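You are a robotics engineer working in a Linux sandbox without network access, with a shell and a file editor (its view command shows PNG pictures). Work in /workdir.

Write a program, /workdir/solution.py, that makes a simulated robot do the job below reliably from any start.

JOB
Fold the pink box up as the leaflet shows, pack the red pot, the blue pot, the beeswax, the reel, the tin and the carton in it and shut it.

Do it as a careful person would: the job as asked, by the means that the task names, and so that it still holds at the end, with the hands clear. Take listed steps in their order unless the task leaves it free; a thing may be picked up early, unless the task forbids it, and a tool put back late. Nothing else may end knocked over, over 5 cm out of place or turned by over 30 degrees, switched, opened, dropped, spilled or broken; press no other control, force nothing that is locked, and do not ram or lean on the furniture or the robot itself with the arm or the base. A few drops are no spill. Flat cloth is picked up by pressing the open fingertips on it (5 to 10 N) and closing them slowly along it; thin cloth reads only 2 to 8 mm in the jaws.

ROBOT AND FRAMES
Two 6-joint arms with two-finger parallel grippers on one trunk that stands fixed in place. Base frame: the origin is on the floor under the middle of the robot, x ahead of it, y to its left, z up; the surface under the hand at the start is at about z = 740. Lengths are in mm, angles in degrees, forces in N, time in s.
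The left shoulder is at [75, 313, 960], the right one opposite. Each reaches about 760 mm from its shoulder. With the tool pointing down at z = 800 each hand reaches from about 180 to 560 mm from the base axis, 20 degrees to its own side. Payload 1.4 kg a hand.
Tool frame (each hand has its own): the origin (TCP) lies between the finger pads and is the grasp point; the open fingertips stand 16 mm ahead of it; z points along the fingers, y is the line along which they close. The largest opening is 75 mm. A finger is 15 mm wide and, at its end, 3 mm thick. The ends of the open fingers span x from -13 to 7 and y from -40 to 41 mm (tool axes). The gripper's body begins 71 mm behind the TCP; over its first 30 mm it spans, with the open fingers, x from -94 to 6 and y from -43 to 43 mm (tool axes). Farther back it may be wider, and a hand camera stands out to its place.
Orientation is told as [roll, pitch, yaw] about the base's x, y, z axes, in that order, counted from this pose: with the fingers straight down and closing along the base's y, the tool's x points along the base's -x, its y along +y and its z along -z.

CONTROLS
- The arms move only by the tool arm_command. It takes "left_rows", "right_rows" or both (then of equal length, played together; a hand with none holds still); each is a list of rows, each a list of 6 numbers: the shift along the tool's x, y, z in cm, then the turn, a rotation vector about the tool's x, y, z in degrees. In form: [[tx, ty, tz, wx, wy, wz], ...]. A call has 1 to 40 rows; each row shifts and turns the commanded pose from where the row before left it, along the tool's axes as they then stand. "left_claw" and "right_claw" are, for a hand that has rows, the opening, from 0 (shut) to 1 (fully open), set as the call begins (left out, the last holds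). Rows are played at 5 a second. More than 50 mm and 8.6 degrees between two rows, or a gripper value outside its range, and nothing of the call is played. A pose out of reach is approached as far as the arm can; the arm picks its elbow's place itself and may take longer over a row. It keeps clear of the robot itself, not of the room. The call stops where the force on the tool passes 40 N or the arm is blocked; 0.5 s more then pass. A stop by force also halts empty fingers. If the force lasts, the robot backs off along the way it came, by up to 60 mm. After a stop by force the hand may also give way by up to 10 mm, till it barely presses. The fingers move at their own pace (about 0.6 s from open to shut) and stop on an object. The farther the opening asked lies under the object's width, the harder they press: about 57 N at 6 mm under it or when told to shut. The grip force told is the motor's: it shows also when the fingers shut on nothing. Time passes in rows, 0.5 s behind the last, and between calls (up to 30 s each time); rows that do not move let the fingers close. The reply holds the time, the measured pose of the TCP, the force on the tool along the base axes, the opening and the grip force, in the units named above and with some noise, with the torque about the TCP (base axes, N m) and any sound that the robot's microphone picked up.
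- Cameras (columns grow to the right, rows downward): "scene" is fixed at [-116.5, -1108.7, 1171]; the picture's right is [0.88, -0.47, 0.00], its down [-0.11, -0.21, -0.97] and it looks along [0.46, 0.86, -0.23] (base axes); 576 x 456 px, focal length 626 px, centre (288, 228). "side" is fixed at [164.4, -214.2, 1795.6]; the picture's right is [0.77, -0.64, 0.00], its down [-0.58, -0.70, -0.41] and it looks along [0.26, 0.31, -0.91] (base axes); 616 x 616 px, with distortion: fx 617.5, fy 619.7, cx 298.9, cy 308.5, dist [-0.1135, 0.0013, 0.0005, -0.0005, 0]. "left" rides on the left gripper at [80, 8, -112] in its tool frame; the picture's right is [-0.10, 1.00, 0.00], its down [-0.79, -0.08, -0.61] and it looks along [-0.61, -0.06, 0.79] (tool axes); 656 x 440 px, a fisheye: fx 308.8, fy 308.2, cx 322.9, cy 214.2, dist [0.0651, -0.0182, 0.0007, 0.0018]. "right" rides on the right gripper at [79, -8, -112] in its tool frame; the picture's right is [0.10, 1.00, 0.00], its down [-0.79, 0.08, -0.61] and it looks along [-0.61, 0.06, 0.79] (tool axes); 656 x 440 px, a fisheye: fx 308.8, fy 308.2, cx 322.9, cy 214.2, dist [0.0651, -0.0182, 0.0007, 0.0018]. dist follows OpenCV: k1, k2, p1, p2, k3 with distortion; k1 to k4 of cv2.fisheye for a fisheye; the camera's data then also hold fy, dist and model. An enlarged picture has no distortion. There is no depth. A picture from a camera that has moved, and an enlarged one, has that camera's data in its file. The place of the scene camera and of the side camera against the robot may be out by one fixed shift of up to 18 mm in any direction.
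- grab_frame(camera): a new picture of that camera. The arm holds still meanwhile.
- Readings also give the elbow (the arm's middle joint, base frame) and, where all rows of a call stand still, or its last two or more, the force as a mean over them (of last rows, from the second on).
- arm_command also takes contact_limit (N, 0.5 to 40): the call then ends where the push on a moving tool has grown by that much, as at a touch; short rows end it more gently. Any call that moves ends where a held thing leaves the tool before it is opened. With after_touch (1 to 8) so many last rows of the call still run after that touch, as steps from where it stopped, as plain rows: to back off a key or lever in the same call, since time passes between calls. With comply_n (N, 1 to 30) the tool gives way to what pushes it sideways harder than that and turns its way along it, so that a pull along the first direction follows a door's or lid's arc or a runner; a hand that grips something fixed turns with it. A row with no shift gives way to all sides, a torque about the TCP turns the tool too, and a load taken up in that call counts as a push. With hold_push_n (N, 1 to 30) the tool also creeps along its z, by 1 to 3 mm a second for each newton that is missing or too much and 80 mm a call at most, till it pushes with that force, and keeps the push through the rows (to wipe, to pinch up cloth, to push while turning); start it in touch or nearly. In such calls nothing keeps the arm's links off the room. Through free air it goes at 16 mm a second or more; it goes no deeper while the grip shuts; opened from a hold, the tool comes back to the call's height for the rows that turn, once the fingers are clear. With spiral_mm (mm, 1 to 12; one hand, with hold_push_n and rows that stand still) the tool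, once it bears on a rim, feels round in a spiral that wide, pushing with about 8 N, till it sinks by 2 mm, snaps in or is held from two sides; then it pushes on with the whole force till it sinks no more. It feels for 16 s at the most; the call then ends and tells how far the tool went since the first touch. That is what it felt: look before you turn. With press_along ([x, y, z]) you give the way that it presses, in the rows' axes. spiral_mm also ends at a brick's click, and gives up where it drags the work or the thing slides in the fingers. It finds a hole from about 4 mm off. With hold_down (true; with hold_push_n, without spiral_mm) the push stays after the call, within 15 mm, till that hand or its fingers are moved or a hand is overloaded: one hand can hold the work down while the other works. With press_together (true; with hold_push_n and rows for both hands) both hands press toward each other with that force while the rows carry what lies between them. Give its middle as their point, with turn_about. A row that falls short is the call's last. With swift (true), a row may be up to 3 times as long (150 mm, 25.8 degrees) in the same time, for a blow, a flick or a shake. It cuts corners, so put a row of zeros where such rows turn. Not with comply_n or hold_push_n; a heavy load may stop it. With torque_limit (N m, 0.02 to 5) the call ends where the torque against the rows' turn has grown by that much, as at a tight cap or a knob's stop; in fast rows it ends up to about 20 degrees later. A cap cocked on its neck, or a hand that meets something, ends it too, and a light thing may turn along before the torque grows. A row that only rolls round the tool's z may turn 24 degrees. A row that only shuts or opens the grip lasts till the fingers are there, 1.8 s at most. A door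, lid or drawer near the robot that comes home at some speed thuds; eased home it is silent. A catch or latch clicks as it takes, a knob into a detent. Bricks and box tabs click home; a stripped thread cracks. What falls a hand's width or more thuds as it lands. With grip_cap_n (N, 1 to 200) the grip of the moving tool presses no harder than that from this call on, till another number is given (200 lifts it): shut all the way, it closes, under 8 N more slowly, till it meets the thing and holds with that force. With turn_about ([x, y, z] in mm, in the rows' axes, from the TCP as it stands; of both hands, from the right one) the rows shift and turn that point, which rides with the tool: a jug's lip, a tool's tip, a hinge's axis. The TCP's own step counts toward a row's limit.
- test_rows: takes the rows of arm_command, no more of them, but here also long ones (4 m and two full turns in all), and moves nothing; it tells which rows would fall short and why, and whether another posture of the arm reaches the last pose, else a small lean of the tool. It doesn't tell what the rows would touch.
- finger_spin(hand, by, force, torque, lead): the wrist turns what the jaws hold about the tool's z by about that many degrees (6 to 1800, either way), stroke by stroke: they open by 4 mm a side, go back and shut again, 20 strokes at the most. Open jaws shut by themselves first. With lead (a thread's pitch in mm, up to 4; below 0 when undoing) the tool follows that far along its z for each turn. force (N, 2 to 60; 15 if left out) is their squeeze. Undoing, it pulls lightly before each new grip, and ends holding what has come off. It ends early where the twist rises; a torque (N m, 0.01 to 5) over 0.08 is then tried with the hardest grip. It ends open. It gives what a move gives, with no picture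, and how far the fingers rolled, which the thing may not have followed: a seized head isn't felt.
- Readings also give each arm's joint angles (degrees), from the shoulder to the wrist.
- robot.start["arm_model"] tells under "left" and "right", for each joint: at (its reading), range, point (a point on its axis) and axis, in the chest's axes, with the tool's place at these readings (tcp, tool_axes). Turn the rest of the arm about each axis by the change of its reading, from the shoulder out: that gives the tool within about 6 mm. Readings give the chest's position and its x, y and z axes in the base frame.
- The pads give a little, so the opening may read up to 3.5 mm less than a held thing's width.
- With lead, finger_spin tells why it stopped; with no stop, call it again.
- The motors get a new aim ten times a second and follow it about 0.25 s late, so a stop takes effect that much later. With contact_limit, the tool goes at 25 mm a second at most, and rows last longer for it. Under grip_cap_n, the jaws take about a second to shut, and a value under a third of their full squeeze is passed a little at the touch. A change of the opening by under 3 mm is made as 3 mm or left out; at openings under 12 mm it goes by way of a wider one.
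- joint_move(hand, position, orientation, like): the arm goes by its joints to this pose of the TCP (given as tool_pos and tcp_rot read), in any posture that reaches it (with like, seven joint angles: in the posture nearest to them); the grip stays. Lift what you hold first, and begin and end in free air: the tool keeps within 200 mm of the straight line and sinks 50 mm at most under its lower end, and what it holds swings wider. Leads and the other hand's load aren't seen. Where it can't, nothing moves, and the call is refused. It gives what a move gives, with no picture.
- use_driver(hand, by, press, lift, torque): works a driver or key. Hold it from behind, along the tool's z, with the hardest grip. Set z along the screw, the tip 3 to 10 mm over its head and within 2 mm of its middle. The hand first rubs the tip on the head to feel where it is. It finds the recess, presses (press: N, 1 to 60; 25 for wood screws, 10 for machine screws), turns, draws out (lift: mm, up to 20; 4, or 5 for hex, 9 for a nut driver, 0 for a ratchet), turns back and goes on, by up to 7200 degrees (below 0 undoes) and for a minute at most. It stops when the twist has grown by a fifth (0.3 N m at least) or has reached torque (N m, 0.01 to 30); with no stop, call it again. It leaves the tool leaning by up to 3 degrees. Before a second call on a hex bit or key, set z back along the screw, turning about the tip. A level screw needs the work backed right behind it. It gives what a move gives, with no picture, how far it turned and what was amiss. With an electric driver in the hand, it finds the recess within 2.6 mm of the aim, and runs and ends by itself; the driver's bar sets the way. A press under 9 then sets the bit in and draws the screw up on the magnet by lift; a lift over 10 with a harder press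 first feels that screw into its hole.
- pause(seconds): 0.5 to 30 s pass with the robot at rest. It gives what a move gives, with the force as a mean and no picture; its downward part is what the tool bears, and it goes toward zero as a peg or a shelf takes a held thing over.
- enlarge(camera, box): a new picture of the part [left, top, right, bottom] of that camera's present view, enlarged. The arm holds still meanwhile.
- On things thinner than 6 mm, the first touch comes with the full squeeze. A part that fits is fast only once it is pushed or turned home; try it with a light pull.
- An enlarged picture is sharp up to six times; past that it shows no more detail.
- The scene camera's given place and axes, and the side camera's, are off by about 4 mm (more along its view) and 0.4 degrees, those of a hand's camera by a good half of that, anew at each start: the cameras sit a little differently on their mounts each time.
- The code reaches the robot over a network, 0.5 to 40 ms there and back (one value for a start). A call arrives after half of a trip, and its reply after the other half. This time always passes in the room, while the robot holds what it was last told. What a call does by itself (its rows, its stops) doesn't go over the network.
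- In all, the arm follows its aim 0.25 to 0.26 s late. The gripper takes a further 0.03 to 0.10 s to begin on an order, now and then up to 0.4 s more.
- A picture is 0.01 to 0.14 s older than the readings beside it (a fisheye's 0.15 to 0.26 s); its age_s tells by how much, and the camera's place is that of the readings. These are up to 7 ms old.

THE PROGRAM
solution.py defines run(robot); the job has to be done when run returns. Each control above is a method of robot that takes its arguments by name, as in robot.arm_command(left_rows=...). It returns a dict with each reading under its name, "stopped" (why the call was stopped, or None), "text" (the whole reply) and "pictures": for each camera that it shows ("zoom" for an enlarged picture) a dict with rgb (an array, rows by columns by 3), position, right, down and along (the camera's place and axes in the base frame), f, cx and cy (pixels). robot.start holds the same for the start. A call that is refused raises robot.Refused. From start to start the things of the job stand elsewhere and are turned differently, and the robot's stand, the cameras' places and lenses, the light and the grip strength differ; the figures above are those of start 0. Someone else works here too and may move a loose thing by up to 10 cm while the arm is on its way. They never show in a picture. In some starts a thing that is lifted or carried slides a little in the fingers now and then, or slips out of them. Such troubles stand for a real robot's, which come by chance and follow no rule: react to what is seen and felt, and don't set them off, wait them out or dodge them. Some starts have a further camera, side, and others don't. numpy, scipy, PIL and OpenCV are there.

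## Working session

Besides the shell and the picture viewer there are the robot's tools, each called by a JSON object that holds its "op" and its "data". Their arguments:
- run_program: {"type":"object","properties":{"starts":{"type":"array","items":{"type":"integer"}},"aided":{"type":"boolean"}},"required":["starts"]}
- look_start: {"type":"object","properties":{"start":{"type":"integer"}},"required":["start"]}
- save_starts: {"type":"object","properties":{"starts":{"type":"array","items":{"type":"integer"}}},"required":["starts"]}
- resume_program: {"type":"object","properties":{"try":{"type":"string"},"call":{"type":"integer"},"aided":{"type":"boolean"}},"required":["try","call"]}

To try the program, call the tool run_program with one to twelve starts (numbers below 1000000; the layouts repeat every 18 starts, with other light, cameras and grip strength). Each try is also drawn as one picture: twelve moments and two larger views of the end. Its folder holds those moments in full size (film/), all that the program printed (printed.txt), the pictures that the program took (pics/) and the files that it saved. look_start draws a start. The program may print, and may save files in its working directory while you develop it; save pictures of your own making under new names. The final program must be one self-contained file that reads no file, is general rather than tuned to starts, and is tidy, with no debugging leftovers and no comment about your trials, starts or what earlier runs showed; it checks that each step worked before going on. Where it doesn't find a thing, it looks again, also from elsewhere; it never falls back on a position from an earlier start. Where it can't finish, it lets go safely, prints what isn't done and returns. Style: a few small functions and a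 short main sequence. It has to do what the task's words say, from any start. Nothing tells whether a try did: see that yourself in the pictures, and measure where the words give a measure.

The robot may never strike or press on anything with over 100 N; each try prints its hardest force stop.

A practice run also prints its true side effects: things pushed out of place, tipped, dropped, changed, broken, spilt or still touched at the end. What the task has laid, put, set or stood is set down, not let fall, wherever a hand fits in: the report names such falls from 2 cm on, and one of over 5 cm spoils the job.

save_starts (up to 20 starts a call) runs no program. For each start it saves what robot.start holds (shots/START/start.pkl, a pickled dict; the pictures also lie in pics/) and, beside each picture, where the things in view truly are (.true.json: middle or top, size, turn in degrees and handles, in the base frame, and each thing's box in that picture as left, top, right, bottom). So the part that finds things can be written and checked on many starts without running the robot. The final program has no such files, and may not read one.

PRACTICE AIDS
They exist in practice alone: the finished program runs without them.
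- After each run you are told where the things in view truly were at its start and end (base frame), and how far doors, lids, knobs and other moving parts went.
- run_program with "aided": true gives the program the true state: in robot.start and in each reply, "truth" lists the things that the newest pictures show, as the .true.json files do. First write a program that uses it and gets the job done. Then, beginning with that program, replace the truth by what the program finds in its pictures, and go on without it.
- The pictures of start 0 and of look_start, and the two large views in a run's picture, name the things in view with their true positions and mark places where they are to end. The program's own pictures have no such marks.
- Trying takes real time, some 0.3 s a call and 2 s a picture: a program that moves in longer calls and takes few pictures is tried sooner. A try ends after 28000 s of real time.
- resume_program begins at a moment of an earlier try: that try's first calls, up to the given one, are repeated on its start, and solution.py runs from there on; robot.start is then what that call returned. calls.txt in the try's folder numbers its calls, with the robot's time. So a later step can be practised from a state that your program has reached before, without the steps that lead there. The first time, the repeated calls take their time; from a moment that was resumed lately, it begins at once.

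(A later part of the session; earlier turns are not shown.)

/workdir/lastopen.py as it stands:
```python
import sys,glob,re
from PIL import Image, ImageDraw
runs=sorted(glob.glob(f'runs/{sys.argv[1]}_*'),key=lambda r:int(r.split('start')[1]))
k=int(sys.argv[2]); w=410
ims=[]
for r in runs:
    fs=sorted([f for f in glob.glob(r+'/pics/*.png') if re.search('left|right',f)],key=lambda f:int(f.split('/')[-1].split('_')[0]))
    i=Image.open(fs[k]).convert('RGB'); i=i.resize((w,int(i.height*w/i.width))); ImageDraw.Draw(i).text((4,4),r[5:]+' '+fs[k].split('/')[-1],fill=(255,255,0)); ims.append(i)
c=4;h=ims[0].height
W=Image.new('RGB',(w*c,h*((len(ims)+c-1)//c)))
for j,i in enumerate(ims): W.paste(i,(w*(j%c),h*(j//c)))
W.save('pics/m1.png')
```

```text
truly, at the start (base frame, mm): pink box middle [307.0, 42.0, 741.0], turned -12.0 degrees; red pot middle [547.0, 51.0, 751.0], turned -177.0 degrees; pink box inside top [308.0, 43.0, 743.0], turned -12.0 degrees; blue pot middle [491.0, -21.0, 751.0], turned -96.0 degrees; beeswax middle [432.0, -231.0, 749.0], turned -154.0 degrees; reel middle [560.0, -120.0, 750.0], turned 85.0 degrees; tin middle [303.0, -294.0, 749.0], turned 46.0 degrees; carton middle [479.0, -148.0, 750.0], turned 46.0 degrees; pink box inner wall middle [273.0, -115.0, 741.0], turned to 0.0 degrees (shut 90.0, open 0.0); pink box right front ear middle [382.0, -85.0, 741.0], turned to -0.0 degrees (shut 90.0, open 0.0); pink box wall top middle [279.0, -88.0, 741.0], turned to -0.0 degrees (shut 90.0, open 0.0); pink box front wall middle [285.0, -62.0, 741.0], turned to -0.0 degrees (shut 90.0, open 0.0); pink box left side middle [209.0, 63.0, 741.0], turned to -0.0 degrees (shut 90.0, open 0.0); pink box back wall middle [330.0, 145.0, 741.0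], turned to -0.0 degrees (shut 90.0, open 0.0); pink box left back ear middle [232.0, 166.0, 741.0], turned to 0.0 degrees (shut 90.0, open 0.0); pink box left front ear middle [186.0, -42.0, 741.0], turned to -0.0 degrees (shut 90.0, open 0.0)
truly, at the end (base frame, mm): pink box middle [390.0, -34.0, 741.0], turned -2.0 degrees; pink box inside top [390.0, -32.0, 743.0], turned -2.0 degrees; blue pot middle [363.0, 19.0, 754.0], turned -42.0 degrees; beeswax middle [360.0, -20.0, 752.0], turned -66.0 degrees; reel middle [417.0, -27.0, 753.0], turned 153.0 degrees; tin middle [426.0, -68.0, 752.0], turned -168.0 degrees; carton middle [366.0, -59.0, 753.0], turned 177.0 degrees; pink box lid middle [390.0, -27.0, 786.0], turned to 94.6 degrees (shut 90.0, open 0.0); pink box left lid wing middle [319.0, -27.0, 768.0], turned to 93.1 degrees (shut 90.0, open 0.0); pink box wall top middle [387.0, -112.0, 790.0], turned to 87.4 degrees (shut 90.0, open 0.0); pink box left side middle [313.0, -31.0, 766.0], turned to 89.6 degrees (shut 90.0, open 0.0); pink box left back ear middle [343.0, 46.0, 766.0], turned to 89.9 degrees (shut 90.0, open 0.0); pink box left front ear middle [340.0, -111.0, 766.0], turned to 89.6 degrees (shut 90.0, open 0.0); pink box back wall middle [393.0, 49.0, 766.0], turned to 87.9 degrees (shut 90.0, open 0.0); pink box inner wall middle [387.0, -109.0, 766.0], turned to 91.8 degrees (shut 90.0, open 0.0); pink box lid flap middle [388.0, -104.0, 763.0], turned to 85.1 degrees (shut 90.0, open 0.0)
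truly, parts that move: pink box inner wall turns from 90 (shut) to 0 (open) degrees: 0 at the start, 0 to 111.3 on the way, 91.8 at the end; pink box right front ear turns from 90 (shut) to 0 (open) degrees: -0 at the start, -33.8 to 172.1 on the way, 89.6 at the end; pink box wall top turns from 90 (shut) to 0 (open) degrees: -0 at the start, -0 to 97.8 on the way, 87.4 at the end; pink box front wall turns from 90 (shut) to 0 (open) degrees: -0 at the start, -0.2 to 90.7 on the way, 89.4 at the end; pink box left side turns from 90 (shut) to 0 (open) degrees: -0 at the start, -0 to 155.5 on the way, 89.6 at the end; pink box back wall turns from 90 (shut) to 0 (open) degrees: -0 at the start, -0.7 to 90.6 on the way, 87.9 at the end; pink box left back ear turns from 90 (shut) to 0 (open) degrees: 0 at the start, -56.4 to 172.1 on the way, 89.9 at the end; pink box left front ear turns from 90 (shut) to 0 (open) degrees: -0 at the start, -56.5 to 172.1 on the way, 89.6 at the end
The box is folded, packed and shut.

start 192: the program ran to its end; ended at 1421 s after 756 calls; force stops 0; side effects: none; picture: runs/142_start192/film.png
truly, at the start (base frame, mm): pink box middle [285.0, -112.0, 741.0], turned -23.0 degrees; red pot middle [505.0, 179.0, 751.0], turned 114.0 degrees; pink box inside top [286.0, -110.0, 743.0], turned -23.0 degrees; blue pot middle [501.0, -157.0, 751.0], turned 128.0 degrees; beeswax middle [439.0, -246.0, 749.0], turned -161.0 degrees; reel middle [536.0, -9.0, 750.0], turned 95.0 degrees; tin middle [536.0, -76.0, 749.0], turned -42.0 degrees; carton middle [546.0, -291.0, 750.0], turned -161.0 degrees; purple t-shirt middle [347.0, 569.0, 765.0], its own corners (two of the hem, then the upper outer ends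) [[280.0, 567.0, 742.0], [346.0, 544.0, 767.0], [324.0, 649.0, 741.0], [326.0, 491.0, 741.0]], the middle of its top edge [417.0, 641.0, 741.0], 20% lying open; pink box right front ear middle [335.0, -250.0, 741.0], turned to -0.0 degrees (shut 90.0, open 0.0); pink box right side middle [378.0, -151.0, 741.0], turned to -0.0 degrees (shut 90.0, open 0.0); pink box front wall middle [244.0, -209.0, 741.0], turned to -0.0 degrees (shut 90.0, open 0.0); pink box wall top middle [233.0, -234.0, 741.0], turned to -0.0 degrees (shut 90.0, open 0.0); pink box inner wall middle [222.0, -259.0, 741.0], turned to 0.0 degrees (shut 90.0, open 0.0); pink box right back ear middle [419.0, -54.0, 741.0], turned to 0.0 degrees (shut 90.0, open 0.0); pink box left front ear middle [151.0, -171.0, 741.0], turned to -0.0 degrees (shut 90.0, open 0.0)
truly, at the end (base frame, mm): pink box middle [397.0, -42.0, 741.0], turned 1.0 degrees; red pot middle [430.0, 7.0, 754.0], turned 144.0 degrees; pink box inside top [397.0, -40.0, 743.0], turned 1.0 degrees; blue pot middle [369.0, 6.0, 754.0], turned -159.0 degrees; beeswax middle [366.0, -31.0, 752.0], turned -78.0 degrees; reel middle [422.0, -38.0, 753.0], turned 154.0 degrees; tin middle [435.0, -79.0, 752.0], turned 25.0 degrees; carton middle [373.0, -71.0, 753.0], turned 0.0 degrees; pink box lid middle [397.0, -35.0, 786.0], turned to 94.9 degrees (shut 90.0, open 0.0); pink box left lid wing middle [326.0, -38.0, 768.0], turned to 93.1 degrees (shut 90.0, open 0.0); pink box left side middle [320.0, -43.0, 766.0], turned to 89.6 degrees (shut 90.0, open 0.0); pink box wall top middle [398.0, -121.0, 790.0], turned to 86.4 degrees (shut 90.0, open 0.0); pink box left back ear middle [346.0, 36.0, 766.0], turned to 89.8 degrees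 (shut 90.0, open 0.0); pink box left front ear middle [350.0, -121.0, 766.0], turned to 89.6 degrees (shut 90.0, open 0.0); pink box back wall middle [396.0, 40.0, 766.0], turned to 87.6 degrees (shut 90.0, open 0.0); pink box inner wall middle [398.0, -117.0, 766.0], turned to 92.8 degrees (shut 90.0, open 0.0)
truly, parts that move: pink box right front ear turns from 90 (shut) to 0 (open) degrees: -0 at the start, -39.2 to 172.1 on the way, 89.6 at the end; pink box right side turns from 90 (shut) to 0 (open) degrees: -0 at the start, -0 to 149.4 on the way, 89.6 at the end; pink box front wall turns from 90 (shut) to 0 (open) degrees: -0 at the start, -0.3 to 90.6 on the way, 89.4 at the end; pink box wall top turns from 90 (shut) to 0 (open) degrees: -0 at the start, -1.5 to 96.7 on the way, 86.4 at the end; pink box inner wall turns from 90 (shut) to 0 (open) degrees: 0 at the start, 0 to 110.8 on the way, 92.8 at the end; pink box right back ear turns from 90 (shut) to 0 (open) degrees: 0 at the start, -33.1 to 172.1 on the way, 90.4 at the end; pink box left front ear turns from 90 (shut) to 0 (open) degrees: -0 at the start, -48.7 to 172.1 on the way, 89.6 at the end; pink box left lid wing turns from 90 (shut) to 0 (open) degrees: 0 at the start, 0 to 172 on the way, 93.1 at the end
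The box is folded, packed and shut.

start 193: the program ran to its end; ended at 1452 s after 751 calls; force stops 0; side effects: none; picture: runs/142_start193/film.png
truly, at the start (base frame, mm): pink box middle [424.0, -62.0, 741.0], turned 14.0 degrees; red pot middle [666.0, 247.0, 751.0], turned 114.0 degrees; pink box inside top [424.0, -61.0, 743.0], turned 14.0 degrees; blue pot middle [684.0, -33.0, 751.0], turned -118.0 degrees; beeswax middle [643.0, -243.0, 749.0], turned -15.0 degrees; reel middle [586.0, 102.0, 750.0], turned -136.0 degrees; tin middle [755.0, -243.0, 749.0], turned -14.0 degrees; carton middle [690.0, -113.0, 750.0], turned -94.0 degrees; teal peg bar middle [486.0, -578.0, 753.0], turned -87.0 degrees; pink peg bar middle [536.0, -582.0, 753.0], turned 88.0 degrees; pink box lid flap middle [351.0, 231.0, 741.0], turned to 0.0 degrees (shut 90.0, open 0.0); pink peg bar middle [586.0, -578.0, 753.0], turned -89.0 degrees; purple t-shirt middle [497.0, 619.0, 765.0], its own corners (two of the hem, then the upper outer ends) [[430.0, 617.0, 742.0], [496.0, 594.0, 767.0], [474.0, 699.0, 741.0], [476.0, 541.0, 741.0]], the middle of its top edge [567.0, 691.0, 741.0], 20% lying open; yellow peg bar middle [636.0, -582.0, 753.0], turned -87.0 degrees; pink box lid middle [375.0, 138.0, 741.0], turned to 0.0 degrees (shut 90.0, open 0.0); pink box left lid wing middle [286.0, 119.0, 741.0], turned to 0.0 degrees (shut 90.0, open 0.0)
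truly, at the end (base frame, mm): pink box middle [391.0, -44.0, 741.0], turned 2.0 degrees; red pot middle [423.0, 8.0, 754.0], turned 102.0 degrees; pink box inside top [391.0, -43.0, 743.0], turned 2.0 degrees; blue pot middle [363.0, 12.0, 754.0], turned -49.0 degrees; beeswax middle [358.0, -33.0, 752.0], turned 65.0 degrees; reel middle [417.0, -35.0, 753.0], turned -30.0 degrees; tin middle [430.0, -74.0, 752.0], turned 71.0 degrees; carton middle [370.0, -71.0, 753.0], turned 0.0 degrees; pink box lid middle [391.0, -37.0, 786.0], turned to 94.9 degrees (shut 90.0, open 0.0); pink box left lid wing middle [320.0, -42.0, 768.0], turned to 93.8 degrees (shut 90.0, open 0.0); pink box left side middle [315.0, -47.0, 766.0], turned to 89.9 degrees (shut 90.0, open 0.0); pink box wall top middle [393.0, -123.0, 790.0], turned to 87.3 degrees (shut 90.0, open 0.0); pink box left back ear middle [340.0, 33.0, 766.0], turned to 89.4 degrees (shut 90.0, open 0.0); pink box left front ear middle [346.0, -124.0, 766.0], turned to 89.6 degrees (shut 90.0, open 0.0); pink box back wall middle [389.0, 38.0, 766.0], turned to 87.6 degrees (shut 90.0, open 0.0); pink box inner wall middle [393.0, -119.0, 766.0], turned to 91.8 degrees (shut 90.0, open 0.0)
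truly, parts that move: pink box lid flap turns from 90 (shut) to 0 (open) degrees: 0 at the start, 0 to 116.1 on the way, 84.8 at the end; pink box lid turns from 90 (shut) to 0 (open) degrees: 0 at the start, -0.7 to 94.9 on the way, 94.9 at the end; pink box left lid wing turns from 90 (shut) to 0 (open) degrees: 0 at the start, 0 to 172 on the way, 93.8 at the end; pink box left side turns from 90 (shut) to 0 (open) degrees: -0 at the start, -0 to 161 on the way, 89.9 at the end; pink box left front ear turns from 90 (shut) to 0 (open) degrees: -0 at the start, -77.7 to 172.1 on the way, 89.6 at the end; pink box left back ear turns from 90 (shut) to 0 (open) degrees: 0 at the start, -77.7 to 172.1 on the way, 89.4 at the end; pink box back wall turns from 90 (shut) to 0 (open) degrees: -0 at the start, -0.9 to 90.5 on the way, 87.6 at the end; pink box front wall turns from 90 (shut) to 0 (open) degrees: -0 at the start, -0.3 to 90.6 on the way, 89.4 at the end
The box is folded, packed and shut.

start 194: the program ran to its end; ended at 1348 s after 724 calls; force stops 0; side effects: none; picture: runs/142_start194/film.png
truly, at the start (base frame, mm): pink box middle [288.0, -92.0, 741.0], turned 17.0 degrees; red pot middle [436.0, 96.0, 751.0], turned 14.0 degrees; pink box inside top [287.0, -91.0, 743.0], turned 17.0 degrees; blue pot middle [499.0, -81.0, 751.0], turned -133.0 degrees; beeswax middle [481.0, -156.0, 749.0], turned 38.0 degrees; reel middle [466.0, 20.0, 750.0], turned -159.0 degrees; tin middle [560.0, 40.0, 749.0], turned 65.0 degrees; carton middle [500.0, -267.0, 750.0], turned 54.0 degrees; purple t-shirt middle [347.0, 519.0, 765.0], its own corners (two of the hem, then the upper outer ends) [[280.0, 517.0, 742.0],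 [346.0, 494.0, 767.0], [324.0, 599.0, 741.0], [326.0, 441.0, 741.0]], the middle of its top edge [417.0, 591.0, 741.0], 20% lying open; pink box wall top middle [326.0, -220.0, 741.0], turned to -0.0 degrees (shut 90.0, open 0.0); pink box front wall middle [318.0, -194.0, 741.0], turned to -0.0 degrees (shut 90.0, open 0.0); pink box inner wall middle [334.0, -246.0, 741.0], turned to 0.0 degrees (shut 90.0, open 0.0); pink box right front ear middle [415.0, -167.0, 741.0], turned to -0.0 degrees (shut 90.0, open 0.0); pink box left front ear middle [222.0, -224.0, 741.0], turned to -0.0 degrees (shut 90.0, open 0.0); pink box right side middle [384.0, -64.0, 741.0], turned to -0.0 degrees (shut 90.0, open 0.0); pink box left side middle [191.0, -121.0, 741.0], turned to -0.0 degrees (shut 90.0, open 0.0)
truly, at the end (base frame, mm): pink box middle [395.0, -44.0, 741.0], turned -1.0 degrees; red pot middle [431.0, 5.0, 754.0], turned 56.0 degrees; pink box inside top [395.0, -43.0, 743.0], turned -1.0 degrees; blue pot middle [370.0, 5.0, 754.0], turned -68.0 degrees; beeswax middle [367.0, -34.0, 752.0], turned 115.0 degrees; reel middle [423.0, -38.0, 753.0], turned -131.0 degrees; tin middle [433.0, -78.0, 752.0], turned 132.0 degrees; carton middle [373.0, -74.0, 753.0], turned 180.0 degrees; pink box lid middle [396.0, -37.0, 786.0], turned to 94.8 degrees (shut 90.0, open 0.0); pink box left lid wing middle [325.0, -39.0, 768.0], turned to 93.7 degrees (shut 90.0, open 0.0); pink box left side middle [319.0, -44.0, 766.0], turned to 89.9 degrees (shut 90.0, open 0.0); pink box wall top middle [395.0, -123.0, 790.0], turned to 87.0 degrees (shut 90.0, open 0.0); purple t-shirt middle [347.0, 519.0, 765.0], its own corners (two of the hem, then the upper outer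 ends) [[280.0, 517.0, 742.0], [346.0, 494.0, 767.0], [324.0, 599.0, 741.0], [326.0, 441.0, 741.0]], the middle of its top edge [417.0, 591.0, 741.0], 20% lying open; pink box left back ear middle [347.0, 34.0, 766.0], turned to 89.9 degrees (shut 90.0, open 0.0); pink box left front ear middle [347.0, -122.0, 766.0], turned to 89.6 degrees (shut 90.0, open 0.0); pink box back wall middle [396.0, 38.0, 766.0], turned to 87.6 degrees (shut 90.0, open 0.0)
truly, parts that move: pink box wall top turns from 90 (shut) to 0 (open) degrees: -0 at the start, -0.6 to 97.4 on the way, 87 at the end; pink box front wall turns from 90 (shut) to 0 (open) degrees: -0 at the start, -0.3 to 90.6 on the way, 89.4 at the end; pink box inner wall turns from 90 (shut) to 0 (open) degrees: 0 at the start, 0 to 108.1 on the way, 92.2 at the end; pink box right front ear turns from 90 (shut) to 0 (open) degrees: -0 at the start, -40.2 to 172.1 on the way, 89.6 at the end; pink box left front ear turns from 90 (shut) to 0 (open) degrees: -0 at the start, -78.5 to 172.1 on the way, 89.6 at the end; pink box right side turns from 90 (shut) to 0 (open) degrees: -0 at the start, -0 to 149.7 on the way, 89.1 at the end; pink box left side turns from 90 (shut) to 0 (open) degrees: -0 at the start, -0 to 161.1 on the way, 89.9 at the end; pink box right lid wing turns from 90 (shut) to 0 (open) degrees: 0 at the start, 0 to 172 on the way, 95.2 at the end
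The box is folded, packed and shut.

start 195: the program ran to its end; ended at 1405 s after 734 calls; force stops 0; side effects: none; picture: runs/142_start195/film.png
truly, at the start (base frame, mm): pink box middle [404.0, 57.0, 741.0], turned 10.0 degrees; red pot middle [595.0, -12.0, 751.0], turned 144.0 degrees; pink box inside top [404.0, 58.0, 743.0], turned 10.0 degrees; blue pot middle [632.0, 244.0, 751.0], turned -16.0 degrees; beeswax middle [653.0, -191.0, 749.0], turned 149.0 degrees; reel middle [719.0, 375.0, 750.0], turned -98.0 degrees; tin middle [609.0, -107.0, 749.0], turned 29.0 degrees; carton middle [610.0, 83.0, 750.0], turned 93.0 degrees; pink box left back ear middle [287.0, 142.0, 741.0], turned to 0.0 degrees (shut 90.0, open 0.0); pink box left lid wing middle [278.0, 246.0, 741.0], turned to 0.0 degrees (shut 90.0, open 0.0); pink box back wall middle [385.0, 161.0, 741.0], turned to -0.0 degrees (shut 90.0, open 0.0); pink box lid middle [367.0, 259.0, 741.0], turned to 0.0 degrees (shut 90.0, open 0.0); pink box left side middle [305.0, 38.0, 741.0], turned to -0.0 degrees (shut 90.0, open 0.0); pink box lid flap middle [350.0, 354.0, 741.0], turned to 0.0 degrees (shut 90.0, open 0.0); pink box right back ear middle [484.0, 178.0, 741.0], turned to 0.0 degrees (shut 90.0, open 0.0); pink box right lid wing middle [456.0, 279.0, 741.0], turned to 0.0 degrees (shut 90.0, open 0.0)
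truly, at the end (base frame, mm): pink box middle [406.0, -38.0, 741.0], turned -2.0 degrees; red pot middle [441.0, 11.0, 754.0], turned -156.0 degrees; pink box inside top [406.0, -36.0, 743.0], turned -2.0 degrees; blue pot middle [378.0, 16.0, 754.0], turned -49.0 degrees; beeswax middle [376.0, -28.0, 752.0], turned -130.0 degrees; reel middle [432.0, -33.0, 753.0], turned -61.0 degrees; tin middle [442.0, -74.0, 752.0], turned 98.0 degrees; carton middle [381.0, -69.0, 753.0], turned 178.0 degrees; pink box lid middle [406.0, -31.0, 786.0], turned to 94.9 degrees (shut 90.0, open 0.0); pink box left lid wing middle [335.0, -32.0, 768.0], turned to 93.1 degrees (shut 90.0, open 0.0); pink box left side middle [329.0, -36.0, 766.0], turned to 89.8 degrees (shut 90.0, open 0.0); pink box wall top middle [404.0, -117.0, 790.0], turned to 88.2 degrees (shut 90.0, open 0.0); pink box left back ear middle [358.0, 42.0, 766.0], turned to 89.4 degrees (shut 90.0, open 0.0); pink box left front ear middle [356.0, -115.0, 766.0], turned to 89.6 degrees (shut 90.0, open 0.0); pink box back wall middle [408.0, 44.0, 766.0], turned to 87.5 degrees (shut 90.0, open 0.0); pink box inner wall middle [404.0, -113.0, 766.0], turned to 90.9 degrees (shut 90.0, open 0.0)
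truly, parts that move: pink box left back ear turns from 90 (shut) to 0 (open) degrees: 0 at the start, -76.6 to 172.1 on the way, 89.4 at the end; pink box left lid wing turns from 90 (shut) to 0 (open) degrees: 0 at the start, 0 to 172 on the way, 93.1 at the end; pink box back wall turns from 90 (shut) to 0 (open) degrees: -0 at the start, -0.4 to 90.5 on the way, 87.5 at the end; pink box lid turns from 90 (shut) to 0 (open) degrees: 0 at the start, -0.6 to 94.9 on the way, 94.9 at the end; pink box left side turns from 90 (shut) to 0 (open) degrees: -0 at the start, -0 to 160.8 on the way, 89.8 at the end; pink box lid flap turns from 90 (shut) to 0 (open) degrees: 0 at the start, 0 to 116.9 on the way, 84.8 at the end; pink box right back ear turns from 90 (shut) to 0 (open) degrees: 0 at the start, -31.8 to 172.1 on the way, 89.7 at the end; pink box right lid wing turns from 90 (shut) to 0 (open) degrees: 0 at the start, 0 to 172 on the way, 93.7 at the end
The box is folded, packed and shut.

start 196: the program ran to its end; ended at 1370 s after 720 calls; force stops 0; side effects: none; picture: runs/142_start196/film.png
truly, at the start (base frame, mm): pink box middle [462.0, -127.0, 741.0], turned -166.0 degrees; red pot middle [476.0, 275.0, 751.0], turned -64.0 degrees; pink box inside top [462.0, -129.0, 743.0], turned -166.0 degrees; blue pot middle [627.0, -89.0, 751.0], turned -79.0 degrees; beeswax middle [689.0, -218.0, 749.0], turned 65.0 degrees; reel middle [616.0, 245.0, 750.0], turned 15.0 degrees; tin middle [667.0, 145.0, 749.0], turned -60.0 degrees; carton middle [596.0, 100.0, 750.0], turned 91.0 degrees; pink box right side middle [364.0, -152.0, 741.0], turned to 0.0 degrees (shut 90.0, open 0.0); pink box right front ear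 middle [338.0, -48.0, 741.0], turned to -0.0 degrees (shut 90.0, open 0.0); pink box right back ear middle [390.0, -254.0, 741.0], turned to 0.0 degrees (shut 90.0, open 0.0); pink box front wall middle [436.0, -25.0, 741.0], turned to -0.0 degrees (shut 90.0, open 0.0); pink box wall top middle [429.0, 2.0, 741.0], turned to 0.0 degrees (shut 90.0, open 0.0); pink box back wall middle [488.0, -230.0, 741.0], turned to -0.0 degrees (shut 90.0, open 0.0); pink box inner wall middle [423.0, 28.0, 741.0], turned to 0.0 degrees (shut 90.0, open 0.0); pink box right lid wing middle [425.0, -353.0, 741.0], turned to 0.0 degrees (shut 90.0, open 0.0)
truly, at the end (base frame, mm): pink box middle [399.0, 39.0, 741.0], turned 180.0 degrees; red pot middle [370.0, -15.0, 754.0], turned -151.0 degrees; pink box inside top [399.0, 37.0, 743.0], turned 180.0 degrees; blue pot middle [427.0, -11.0, 754.0], turned 151.0 degrees; beeswax middle [433.0, 28.0, 752.0], turned 82.0 degrees; reel middle [376.0, 26.0, 753.0], turned -68.0 degrees; tin middle [363.0, 71.0, 752.0], turned -135.0 degrees; carton middle [423.0, 69.0, 753.0], turned 0.0 degrees; pink box lid middle [399.0, 32.0, 786.0], turned to 94.8 degrees (shut 90.0, open 0.0); pink box right lid wing middle [328.0, 34.0, 768.0], turned to 92.8 degrees (shut 90.0, open 0.0); pink box right side middle [323.0, 39.0, 766.0], turned to 89.7 degrees (shut 90.0, open 0.0); pink box wall top middle [400.0, 117.0, 790.0], turned to 85.8 degrees (shut 90.0, open 0.0); pink box right front ear middle [352.0, 117.0, 766.0], turned to 89.6 degrees (shut 90.0, open 0.0); pink box inner wall middle [400.0, 113.0, 766.0], turned to 93.3 degrees (shut 90.0, open 0.0); pink box lid flap middle [400.0, 109.0, 764.0], turned to 84.9 degrees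 (shut 90.0, open 0.0); pink box front wall middle [400.0, 121.0, 766.0], turned to 89.4 degrees (shut 90.0, open 0.0)
truly, parts that move: pink box right side turns from 90 (shut) to 0 (open) degrees: 0 at the start, 0 to 154.8 on the way, 89.7 at the end; pink box right front ear turns from 90 (shut) to 0 (open) degrees: -0 at the start, -54.3 to 172.1 on the way, 89.6 at the end; pink box right back ear turns from 90 (shut) to 0 (open) degrees: 0 at the start, -54.3 to 172.1 on the way, 89.9 at the end; pink box front wall turns from 90 (shut) to 0 (open) degrees: -0 at the start, -0.2 to 90.7 on the way, 89.4 at the end; pink box wall top turns from 90 (shut) to 0 (open) degrees: 0 at the start, -0.7 to 97.6 on the way, 85.8 at the end; pink box back wall turns from 90 (shut) to 0 (open) degrees: -0 at the start, -0.9 to 90.6 on the way, 87.6 at the end; pink box inner wall turns from 90 (shut) to 0 (open) degrees: 0 at the start, 0 to 109.7 on the way, 93.3 at the end; pink box right lid wing turns from 90 (shut) to 0 (open) degrees: 0 at the start, 0 to 172 on the way, 92.8 at the end
The box is folded, packed and shut.
```

```bash
cd /workdir && python3 lastopen.py 142 -3 && cp pics/m1.png pics/m2.png && python3 lastopen.py 142 -1
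```

```text
(no output)
```

View /workdir/pics/m2.png

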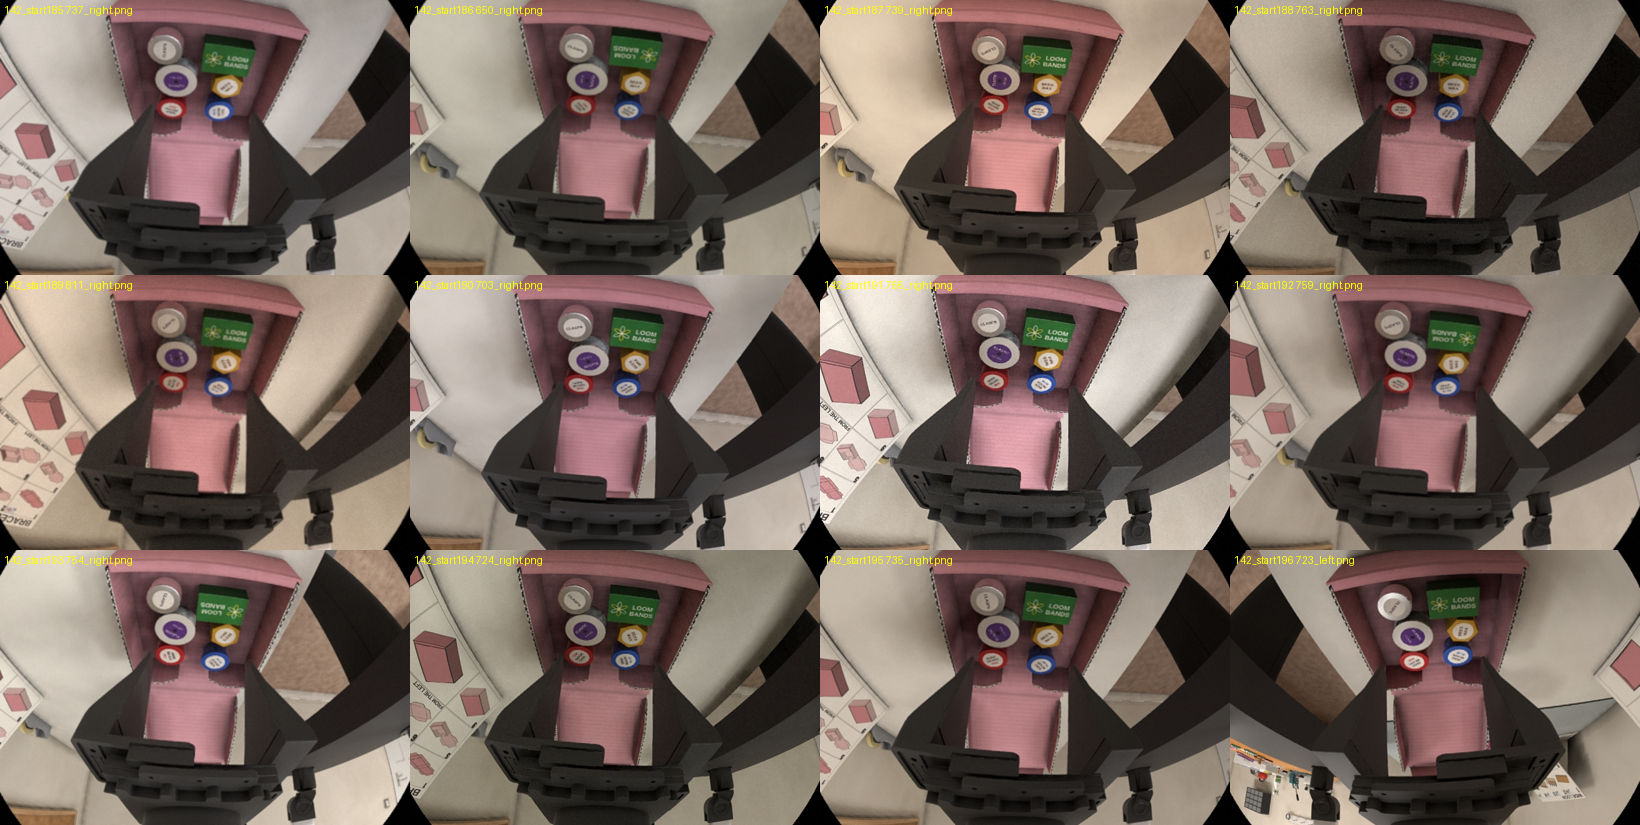

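View /workdir/pics/m1.png

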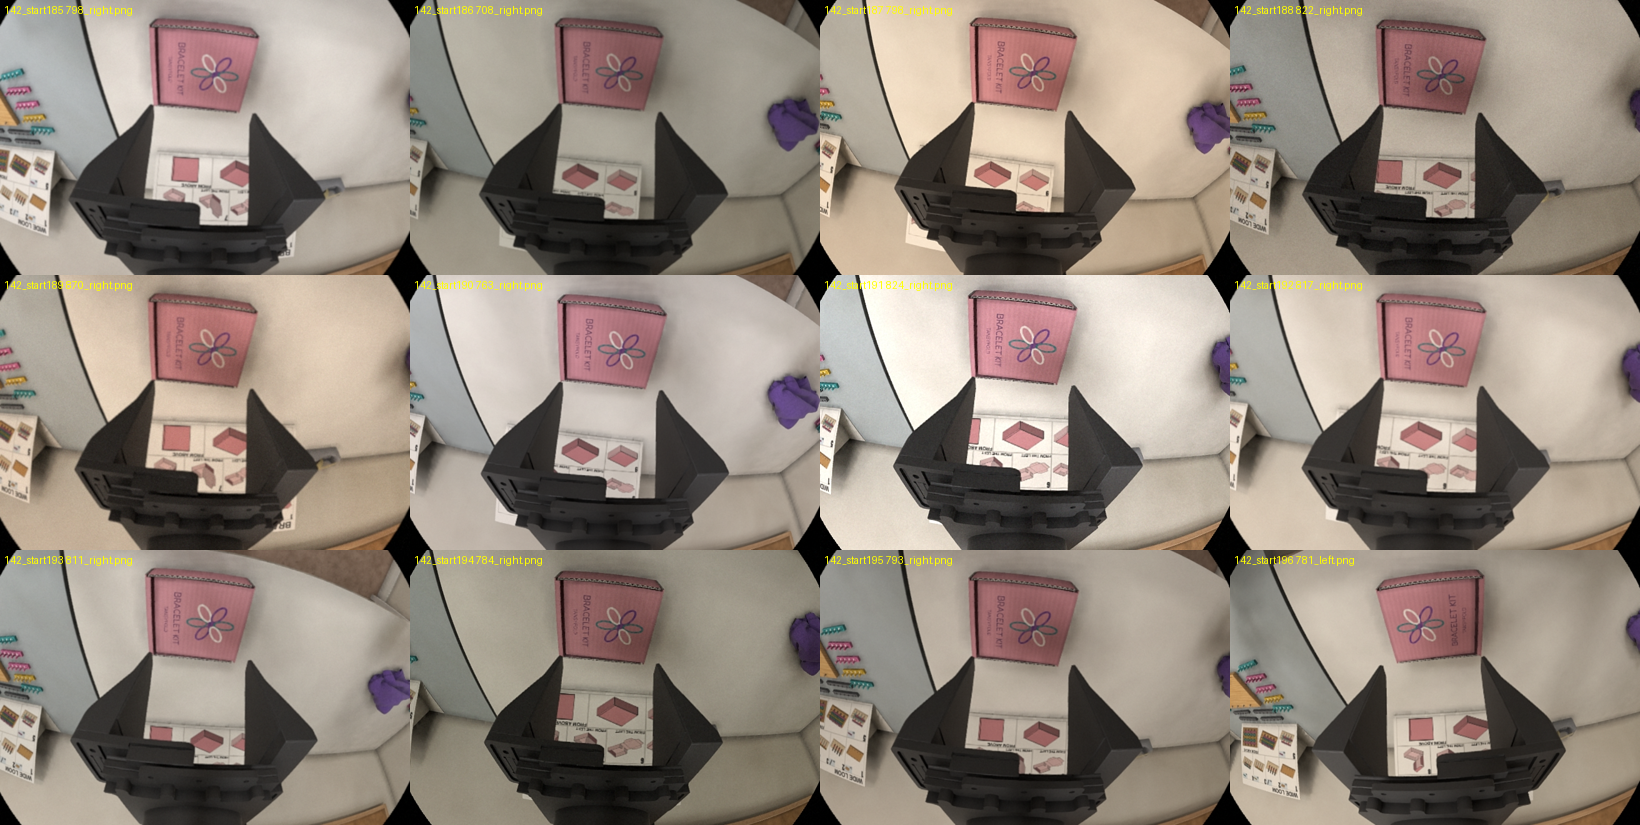

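{"op": "run_program", "data": {"starts": [197,198,199,200,201,202,203,204,205,206,207,214], "aided": false}}

```text
start 197: the program ran to its end; ended at 1346 s after 709 calls; force stops 0; side effects: none; picture: runs/143_start197/film.png
truly, at the start (base frame, mm): pink box middle [349.0, -269.0, 741.0], turned 24.0 degrees; red pot middle [406.0, 26.0, 751.0], turned -104.0 degrees; pink box inside top [348.0, -267.0, 743.0], turned 24.0 degrees; blue pot middle [499.0, -97.0, 751.0], turned 158.0 degrees; beeswax middle [435.0, -55.0, 749.0], turned 82.0 degrees; reel middle [482.0, 64.0, 750.0], turned -45.0 degrees; tin middle [568.0, -268.0, 749.0], turned -70.0 degrees; carton middle [557.0, -331.0, 750.0], turned 164.0 degrees; purple t-shirt middle [347.0, 519.0, 765.0], its own corners (two of the hem, then the upper outer ends) [[280.0, 517.0, 742.0], [346.0, 494.0, 767.0], [324.0, 599.0, 741.0], [326.0, 441.0, 741.0]], the middle of its top edge [417.0, 591.0, 741.0], 20% lying open; pink box left side middle [257.0, -309.0, 741.0], turned to -0.0 degrees (shut 90.0, open 0.0); pink box left back ear middle [215.0, -213.0, 741.0], turned to 0.0 degrees (shut 90.0, open 0.0); pink box back wall middle [306.0, -172.0, 741.0], turned to -0.0 degrees (shut 90.0, open 0.0); pink box left front ear middle [300.0, -408.0, 741.0], turned to -0.0 degrees (shut 90.0, open 0.0); pink box front wall middle [391.0, -366.0, 741.0], turned to -0.0 degrees (shut 90.0, open 0.0); pink box right side middle [441.0, -228.0, 741.0], turned to -0.0 degrees (shut 90.0, open 0.0); pink box wall top middle [402.0, -391.0, 741.0], turned to -0.0 degrees (shut 90.0, open 0.0)
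truly, at the end (base frame, mm): pink box middle [396.0, -33.0, 741.0], turned -1.0 degrees; red pot middle [431.0, 15.0, 754.0], turned -60.0 degrees; pink box inside top [396.0, -31.0, 743.0], turned -1.0 degrees; blue pot middle [369.0, 19.0, 754.0], turned -135.0 degrees; beeswax middle [366.0, -20.0, 752.0], turned 45.0 degrees; reel middle [423.0, -29.0, 753.0], turned 6.0 degrees; tin middle [432.0, -70.0, 752.0], turned 14.0 degrees; carton middle [373.0, -61.0, 753.0], turned 178.0 degrees; pink box lid middle [396.0, -26.0, 786.0], turned to 94.9 degrees (shut 90.0, open 0.0); pink box left lid wing middle [325.0, -27.0, 768.0], turned to 92.9 degrees (shut 90.0, open 0.0); purple t-shirt middle [347.0, 519.0, 765.0], its own corners (two of the hem, then the upper outer ends) [[280.0, 517.0, 742.0], [346.0, 494.0, 767.0], [324.0, 599.0, 741.0], [326.0, 441.0, 741.0]], the middle of its top edge [417.0, 591.0, 741.0], 20% lying open; pink box left side middle [319.0, -31.0, 766.0], turned to 89.7 degrees (shut 90.0, open 0.0); pink box wall top middle [394.0, -112.0, 790.0], turned to 87.1 degrees (shut 90.0, open 0.0); pink box left back ear middle [348.0, 47.0, 766.0], turned to 89.4 degrees (shut 90.0, open 0.0); pink box left front ear middle [347.0, -110.0, 766.0], turned to 89.6 degrees (shut 90.0, open 0.0); pink box back wall middle [398.0, 50.0, 766.0], turned to 87.5 degrees (shut 90.0, open 0.0)
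truly, parts that move: pink box left side turns from 90 (shut) to 0 (open) degrees: -0 at the start, -0 to 160.9 on the way, 89.7 at the end; pink box left back ear turns from 90 (shut) to 0 (open) degrees: 0 at the start, -77.3 to 172.1 on the way, 89.4 at the end; pink box back wall turns from 90 (shut) to 0 (open) degrees: -0 at the start, -0.5 to 90.6 on the way, 87.5 at the end; pink box left front ear turns from 90 (shut) to 0 (open) degrees: -0 at the start, -77.3 to 172.1 on the way, 89.6 at the end; pink box front wall turns from 90 (shut) to 0 (open) degrees: -0 at the start, -0.3 to 90.6 on the way, 89.4 at the end; pink box right side turns from 90 (shut) to 0 (open) degrees: -0 at the start, -0 to 148.4 on the way, 90.5 at the end; pink box wall top turns from 90 (shut) to 0 (open) degrees: -0 at the start, -0.5 to 97 on the way, 87.1 at the end; pink box right lid wing turns from 90 (shut) to 0 (open) degrees: 0 at the start, 0 to 172 on the way, 94.9 at the end
The box is folded, packed and shut.

start 198: the program ran to its end; ended at 1477 s after 771 calls; force stops 0; side effects: none; picture: runs/143_start198/film.png
truly, at the start (base frame, mm): pink box middle [386.0, -24.0, 741.0], turned 5.0 degrees; red pot middle [537.0, 235.0, 751.0], turned -177.0 degrees; pink box inside top [386.0, -22.0, 743.0], turned 5.0 degrees; blue pot middle [512.0, 352.0, 751.0], turned 20.0 degrees; beeswax middle [591.0, -194.0, 749.0], turned 19.0 degrees; reel middle [608.0, 58.0, 750.0], turned 126.0 degrees; tin middle [535.0, 51.0, 749.0], turned -180.0 degrees; carton middle [607.0, -77.0, 750.0], turned 64.0 degrees; pink box left front ear middle [295.0, -139.0, 741.0], turned to -0.0 degrees (shut 90.0, open 0.0); pink box left side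 middle [286.0, -32.0, 741.0], turned to -0.0 degrees (shut 90.0, open 0.0); pink box front wall middle [395.0, -129.0, 741.0], turned to -0.0 degrees (shut 90.0, open 0.0); pink box wall top middle [398.0, -156.0, 741.0], turned to -0.0 degrees (shut 90.0, open 0.0); pink box inner wall middle [400.0, -183.0, 741.0], turned to 0.0 degrees (shut 90.0, open 0.0); purple t-shirt middle [447.0, 669.0, 765.0], its own corners (two of the hem, then the upper outer ends) [[380.0, 667.0, 742.0], [446.0, 644.0, 767.0], [424.0, 749.0, 741.0], [426.0, 591.0, 741.0]], the middle of its top edge [517.0, 741.0, 741.0], 20% lying open; pink box left back ear middle [277.0, 73.0, 741.0], turned to 0.0 degrees (shut 90.0, open 0.0); pink box back wall middle [377.0, 82.0, 741.0], turned to -0.0 degrees (shut 90.0, open 0.0)
truly, at the end (base frame, mm): pink box middle [399.0, -44.0, 741.0], turned -2.0 degrees; red pot middle [433.0, 9.0, 754.0], turned 170.0 degrees; pink box inside top [399.0, -42.0, 743.0], turned -2.0 degrees; blue pot middle [372.0, 11.0, 754.0], turned -67.0 degrees; beeswax middle [369.0, -33.0, 752.0], turned 97.0 degrees; reel middle [424.0, -43.0, 753.0], turned -141.0 degrees; tin middle [434.0, -83.0, 752.0], turned -130.0 degrees; carton middle [373.0, -72.0, 753.0], turned 179.0 degrees; pink box lid middle [399.0, -37.0, 786.0], turned to 94.9 degrees (shut 90.0, open 0.0); pink box left lid wing middle [328.0, -37.0, 768.0], turned to 93.5 degrees (shut 90.0, open 0.0); pink box left side middle [322.0, -41.0, 766.0], turned to 89.7 degrees (shut 90.0, open 0.0); pink box wall top middle [396.0, -122.0, 790.0], turned to 87.4 degrees (shut 90.0, open 0.0); pink box left back ear middle [351.0, 36.0, 766.0], turned to 89.5 degrees (shut 90.0, open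 0.0); pink box left front ear middle [349.0, -121.0, 766.0], turned to 89.6 degrees (shut 90.0, open 0.0); pink box inner wall middle [396.0, -118.0, 766.0], turned to 91.8 degrees (shut 90.0, open 0.0); pink box back wall middle [401.0, 39.0, 766.0], turned to 87.6 degrees (shut 90.0, open 0.0)
truly, parts that move: pink box left front ear turns from 90 (shut) to 0 (open) degrees: -0 at the start, -63.4 to 172.1 on the way, 89.6 at the end; pink box left side turns from 90 (shut) to 0 (open) degrees: -0 at the start, -0 to 157.5 on the way, 89.7 at the end; pink box front wall turns from 90 (shut) to 0 (open) degrees: -0 at the start, -0.3 to 90.6 on the way, 89.4 at the end; pink box wall top turns from 90 (shut) to 0 (open) degrees: -0 at the start, -0 to 98.3 on the way, 87.4 at the end; pink box inner wall turns from 90 (shut) to 0 (open) degrees: 0 at the start, 0 to 110.3 on the way, 91.8 at the end; pink box left back ear turns from 90 (shut) to 0 (open) degrees: 0 at the start, -63.4 to 172.1 on the way, 89.5 at the end; pink box back wall turns from 90 (shut) to 0 (open) degrees: -0 at the start, -0.9 to 90.5 on the way, 87.6 at the end; pink box left lid wing turns from 90 (shut) to 0 (open) degrees: 0 at the start, 0 to 172 on the way, 93.5 at the end
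The box is folded, packed and shut.

start 199: the program ran to its end; ended at 1386 s after 715 calls; force stops 0; side effects: none; picture: runs/143_start199/film.png
truly, at the start (base frame, mm): pink box middle [385.0, -34.0, 741.0], turned -15.0 degrees; red pot middle [639.0, 81.0, 751.0], turned -147.0 degrees; pink box inside top [386.0, -32.0, 743.0], turned -15.0 degrees; blue pot middle [632.0, -15.0, 751.0], turned 95.0 degrees; beeswax middle [605.0, -109.0, 749.0], turned 114.0 degrees; reel middle [597.0, 172.0, 750.0], turned -11.0 degrees; tin middle [530.0, -170.0, 749.0], turned 162.0 degrees; carton middle [640.0, -225.0, 750.0], turned 173.0 degrees; pink box left back ear middle [316.0, 94.0, 741.0], turned to 0.0 degrees (shut 90.0, open 0.0); pink box left lid wing middle [352.0, 192.0, 741.0], turned to 0.0 degrees (shut 90.0, open 0.0); pink box back wall middle [413.0, 68.0, 741.0], turned to -0.0 degrees (shut 90.0, open 0.0); pink box left side middle [288.0, -8.0, 741.0], turned to -0.0 degrees (shut 90.0, open 0.0); pink box lid middle [439.0, 165.0, 741.0], turned to 0.0 degrees (shut 90.0, open 0.0); pink box inner wall middle [344.0, -188.0, 741.0], turned to 0.0 degrees (shut 90.0, open 0.0); pink box left front ear middle [260.0, -111.0, 741.0], turned to -0.0 degrees (shut 90.0, open 0.0); pink box wall top middle [351.0, -162.0, 741.0], turned to -0.0 degrees (shut 90.0, open 0.0)
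truly, at the end (base frame, mm): pink box middle [386.0, -32.0, 741.0], turned -1.0 degrees; red pot middle [420.0, 20.0, 754.0], turned -145.0 degrees; pink box inside top [386.0, -30.0, 743.0], turned -1.0 degrees; blue pot middle [357.0, 23.0, 754.0], turned 157.0 degrees; beeswax middle [354.0, -19.0, 752.0], turned -176.0 degrees; reel middle [410.0, -22.0, 753.0], turned -51.0 degrees; tin middle [421.0, -65.0, 752.0], turned -124.0 degrees; carton middle [359.0, -58.0, 753.0], turned 179.0 degrees; pink box lid middle [386.0, -25.0, 786.0], turned to 94.8 degrees (shut 90.0, open 0.0); pink box left lid wing middle [315.0, -26.0, 768.0], turned to 93.0 degrees (shut 90.0, open 0.0); pink box left side middle [309.0, -31.0, 766.0], turned to 89.6 degrees (shut 90.0, open 0.0); pink box wall top middle [385.0, -110.0, 790.0], turned to 86.9 degrees (shut 90.0, open 0.0); pink box left back ear middle [337.0, 47.0, 766.0], turned to 89.6 degrees (shut 90.0, open 0.0); pink box left front ear middle [337.0, -110.0, 766.0], turned to 89.6 degrees (shut 90.0, open 0.0); pink box back wall middle [387.0, 51.0, 766.0], turned to 87.6 degrees (shut 90.0, open 0.0); pink box inner wall middle [385.0, -107.0, 766.0], turned to 92.2 degrees (shut 90.0, open 0.0)
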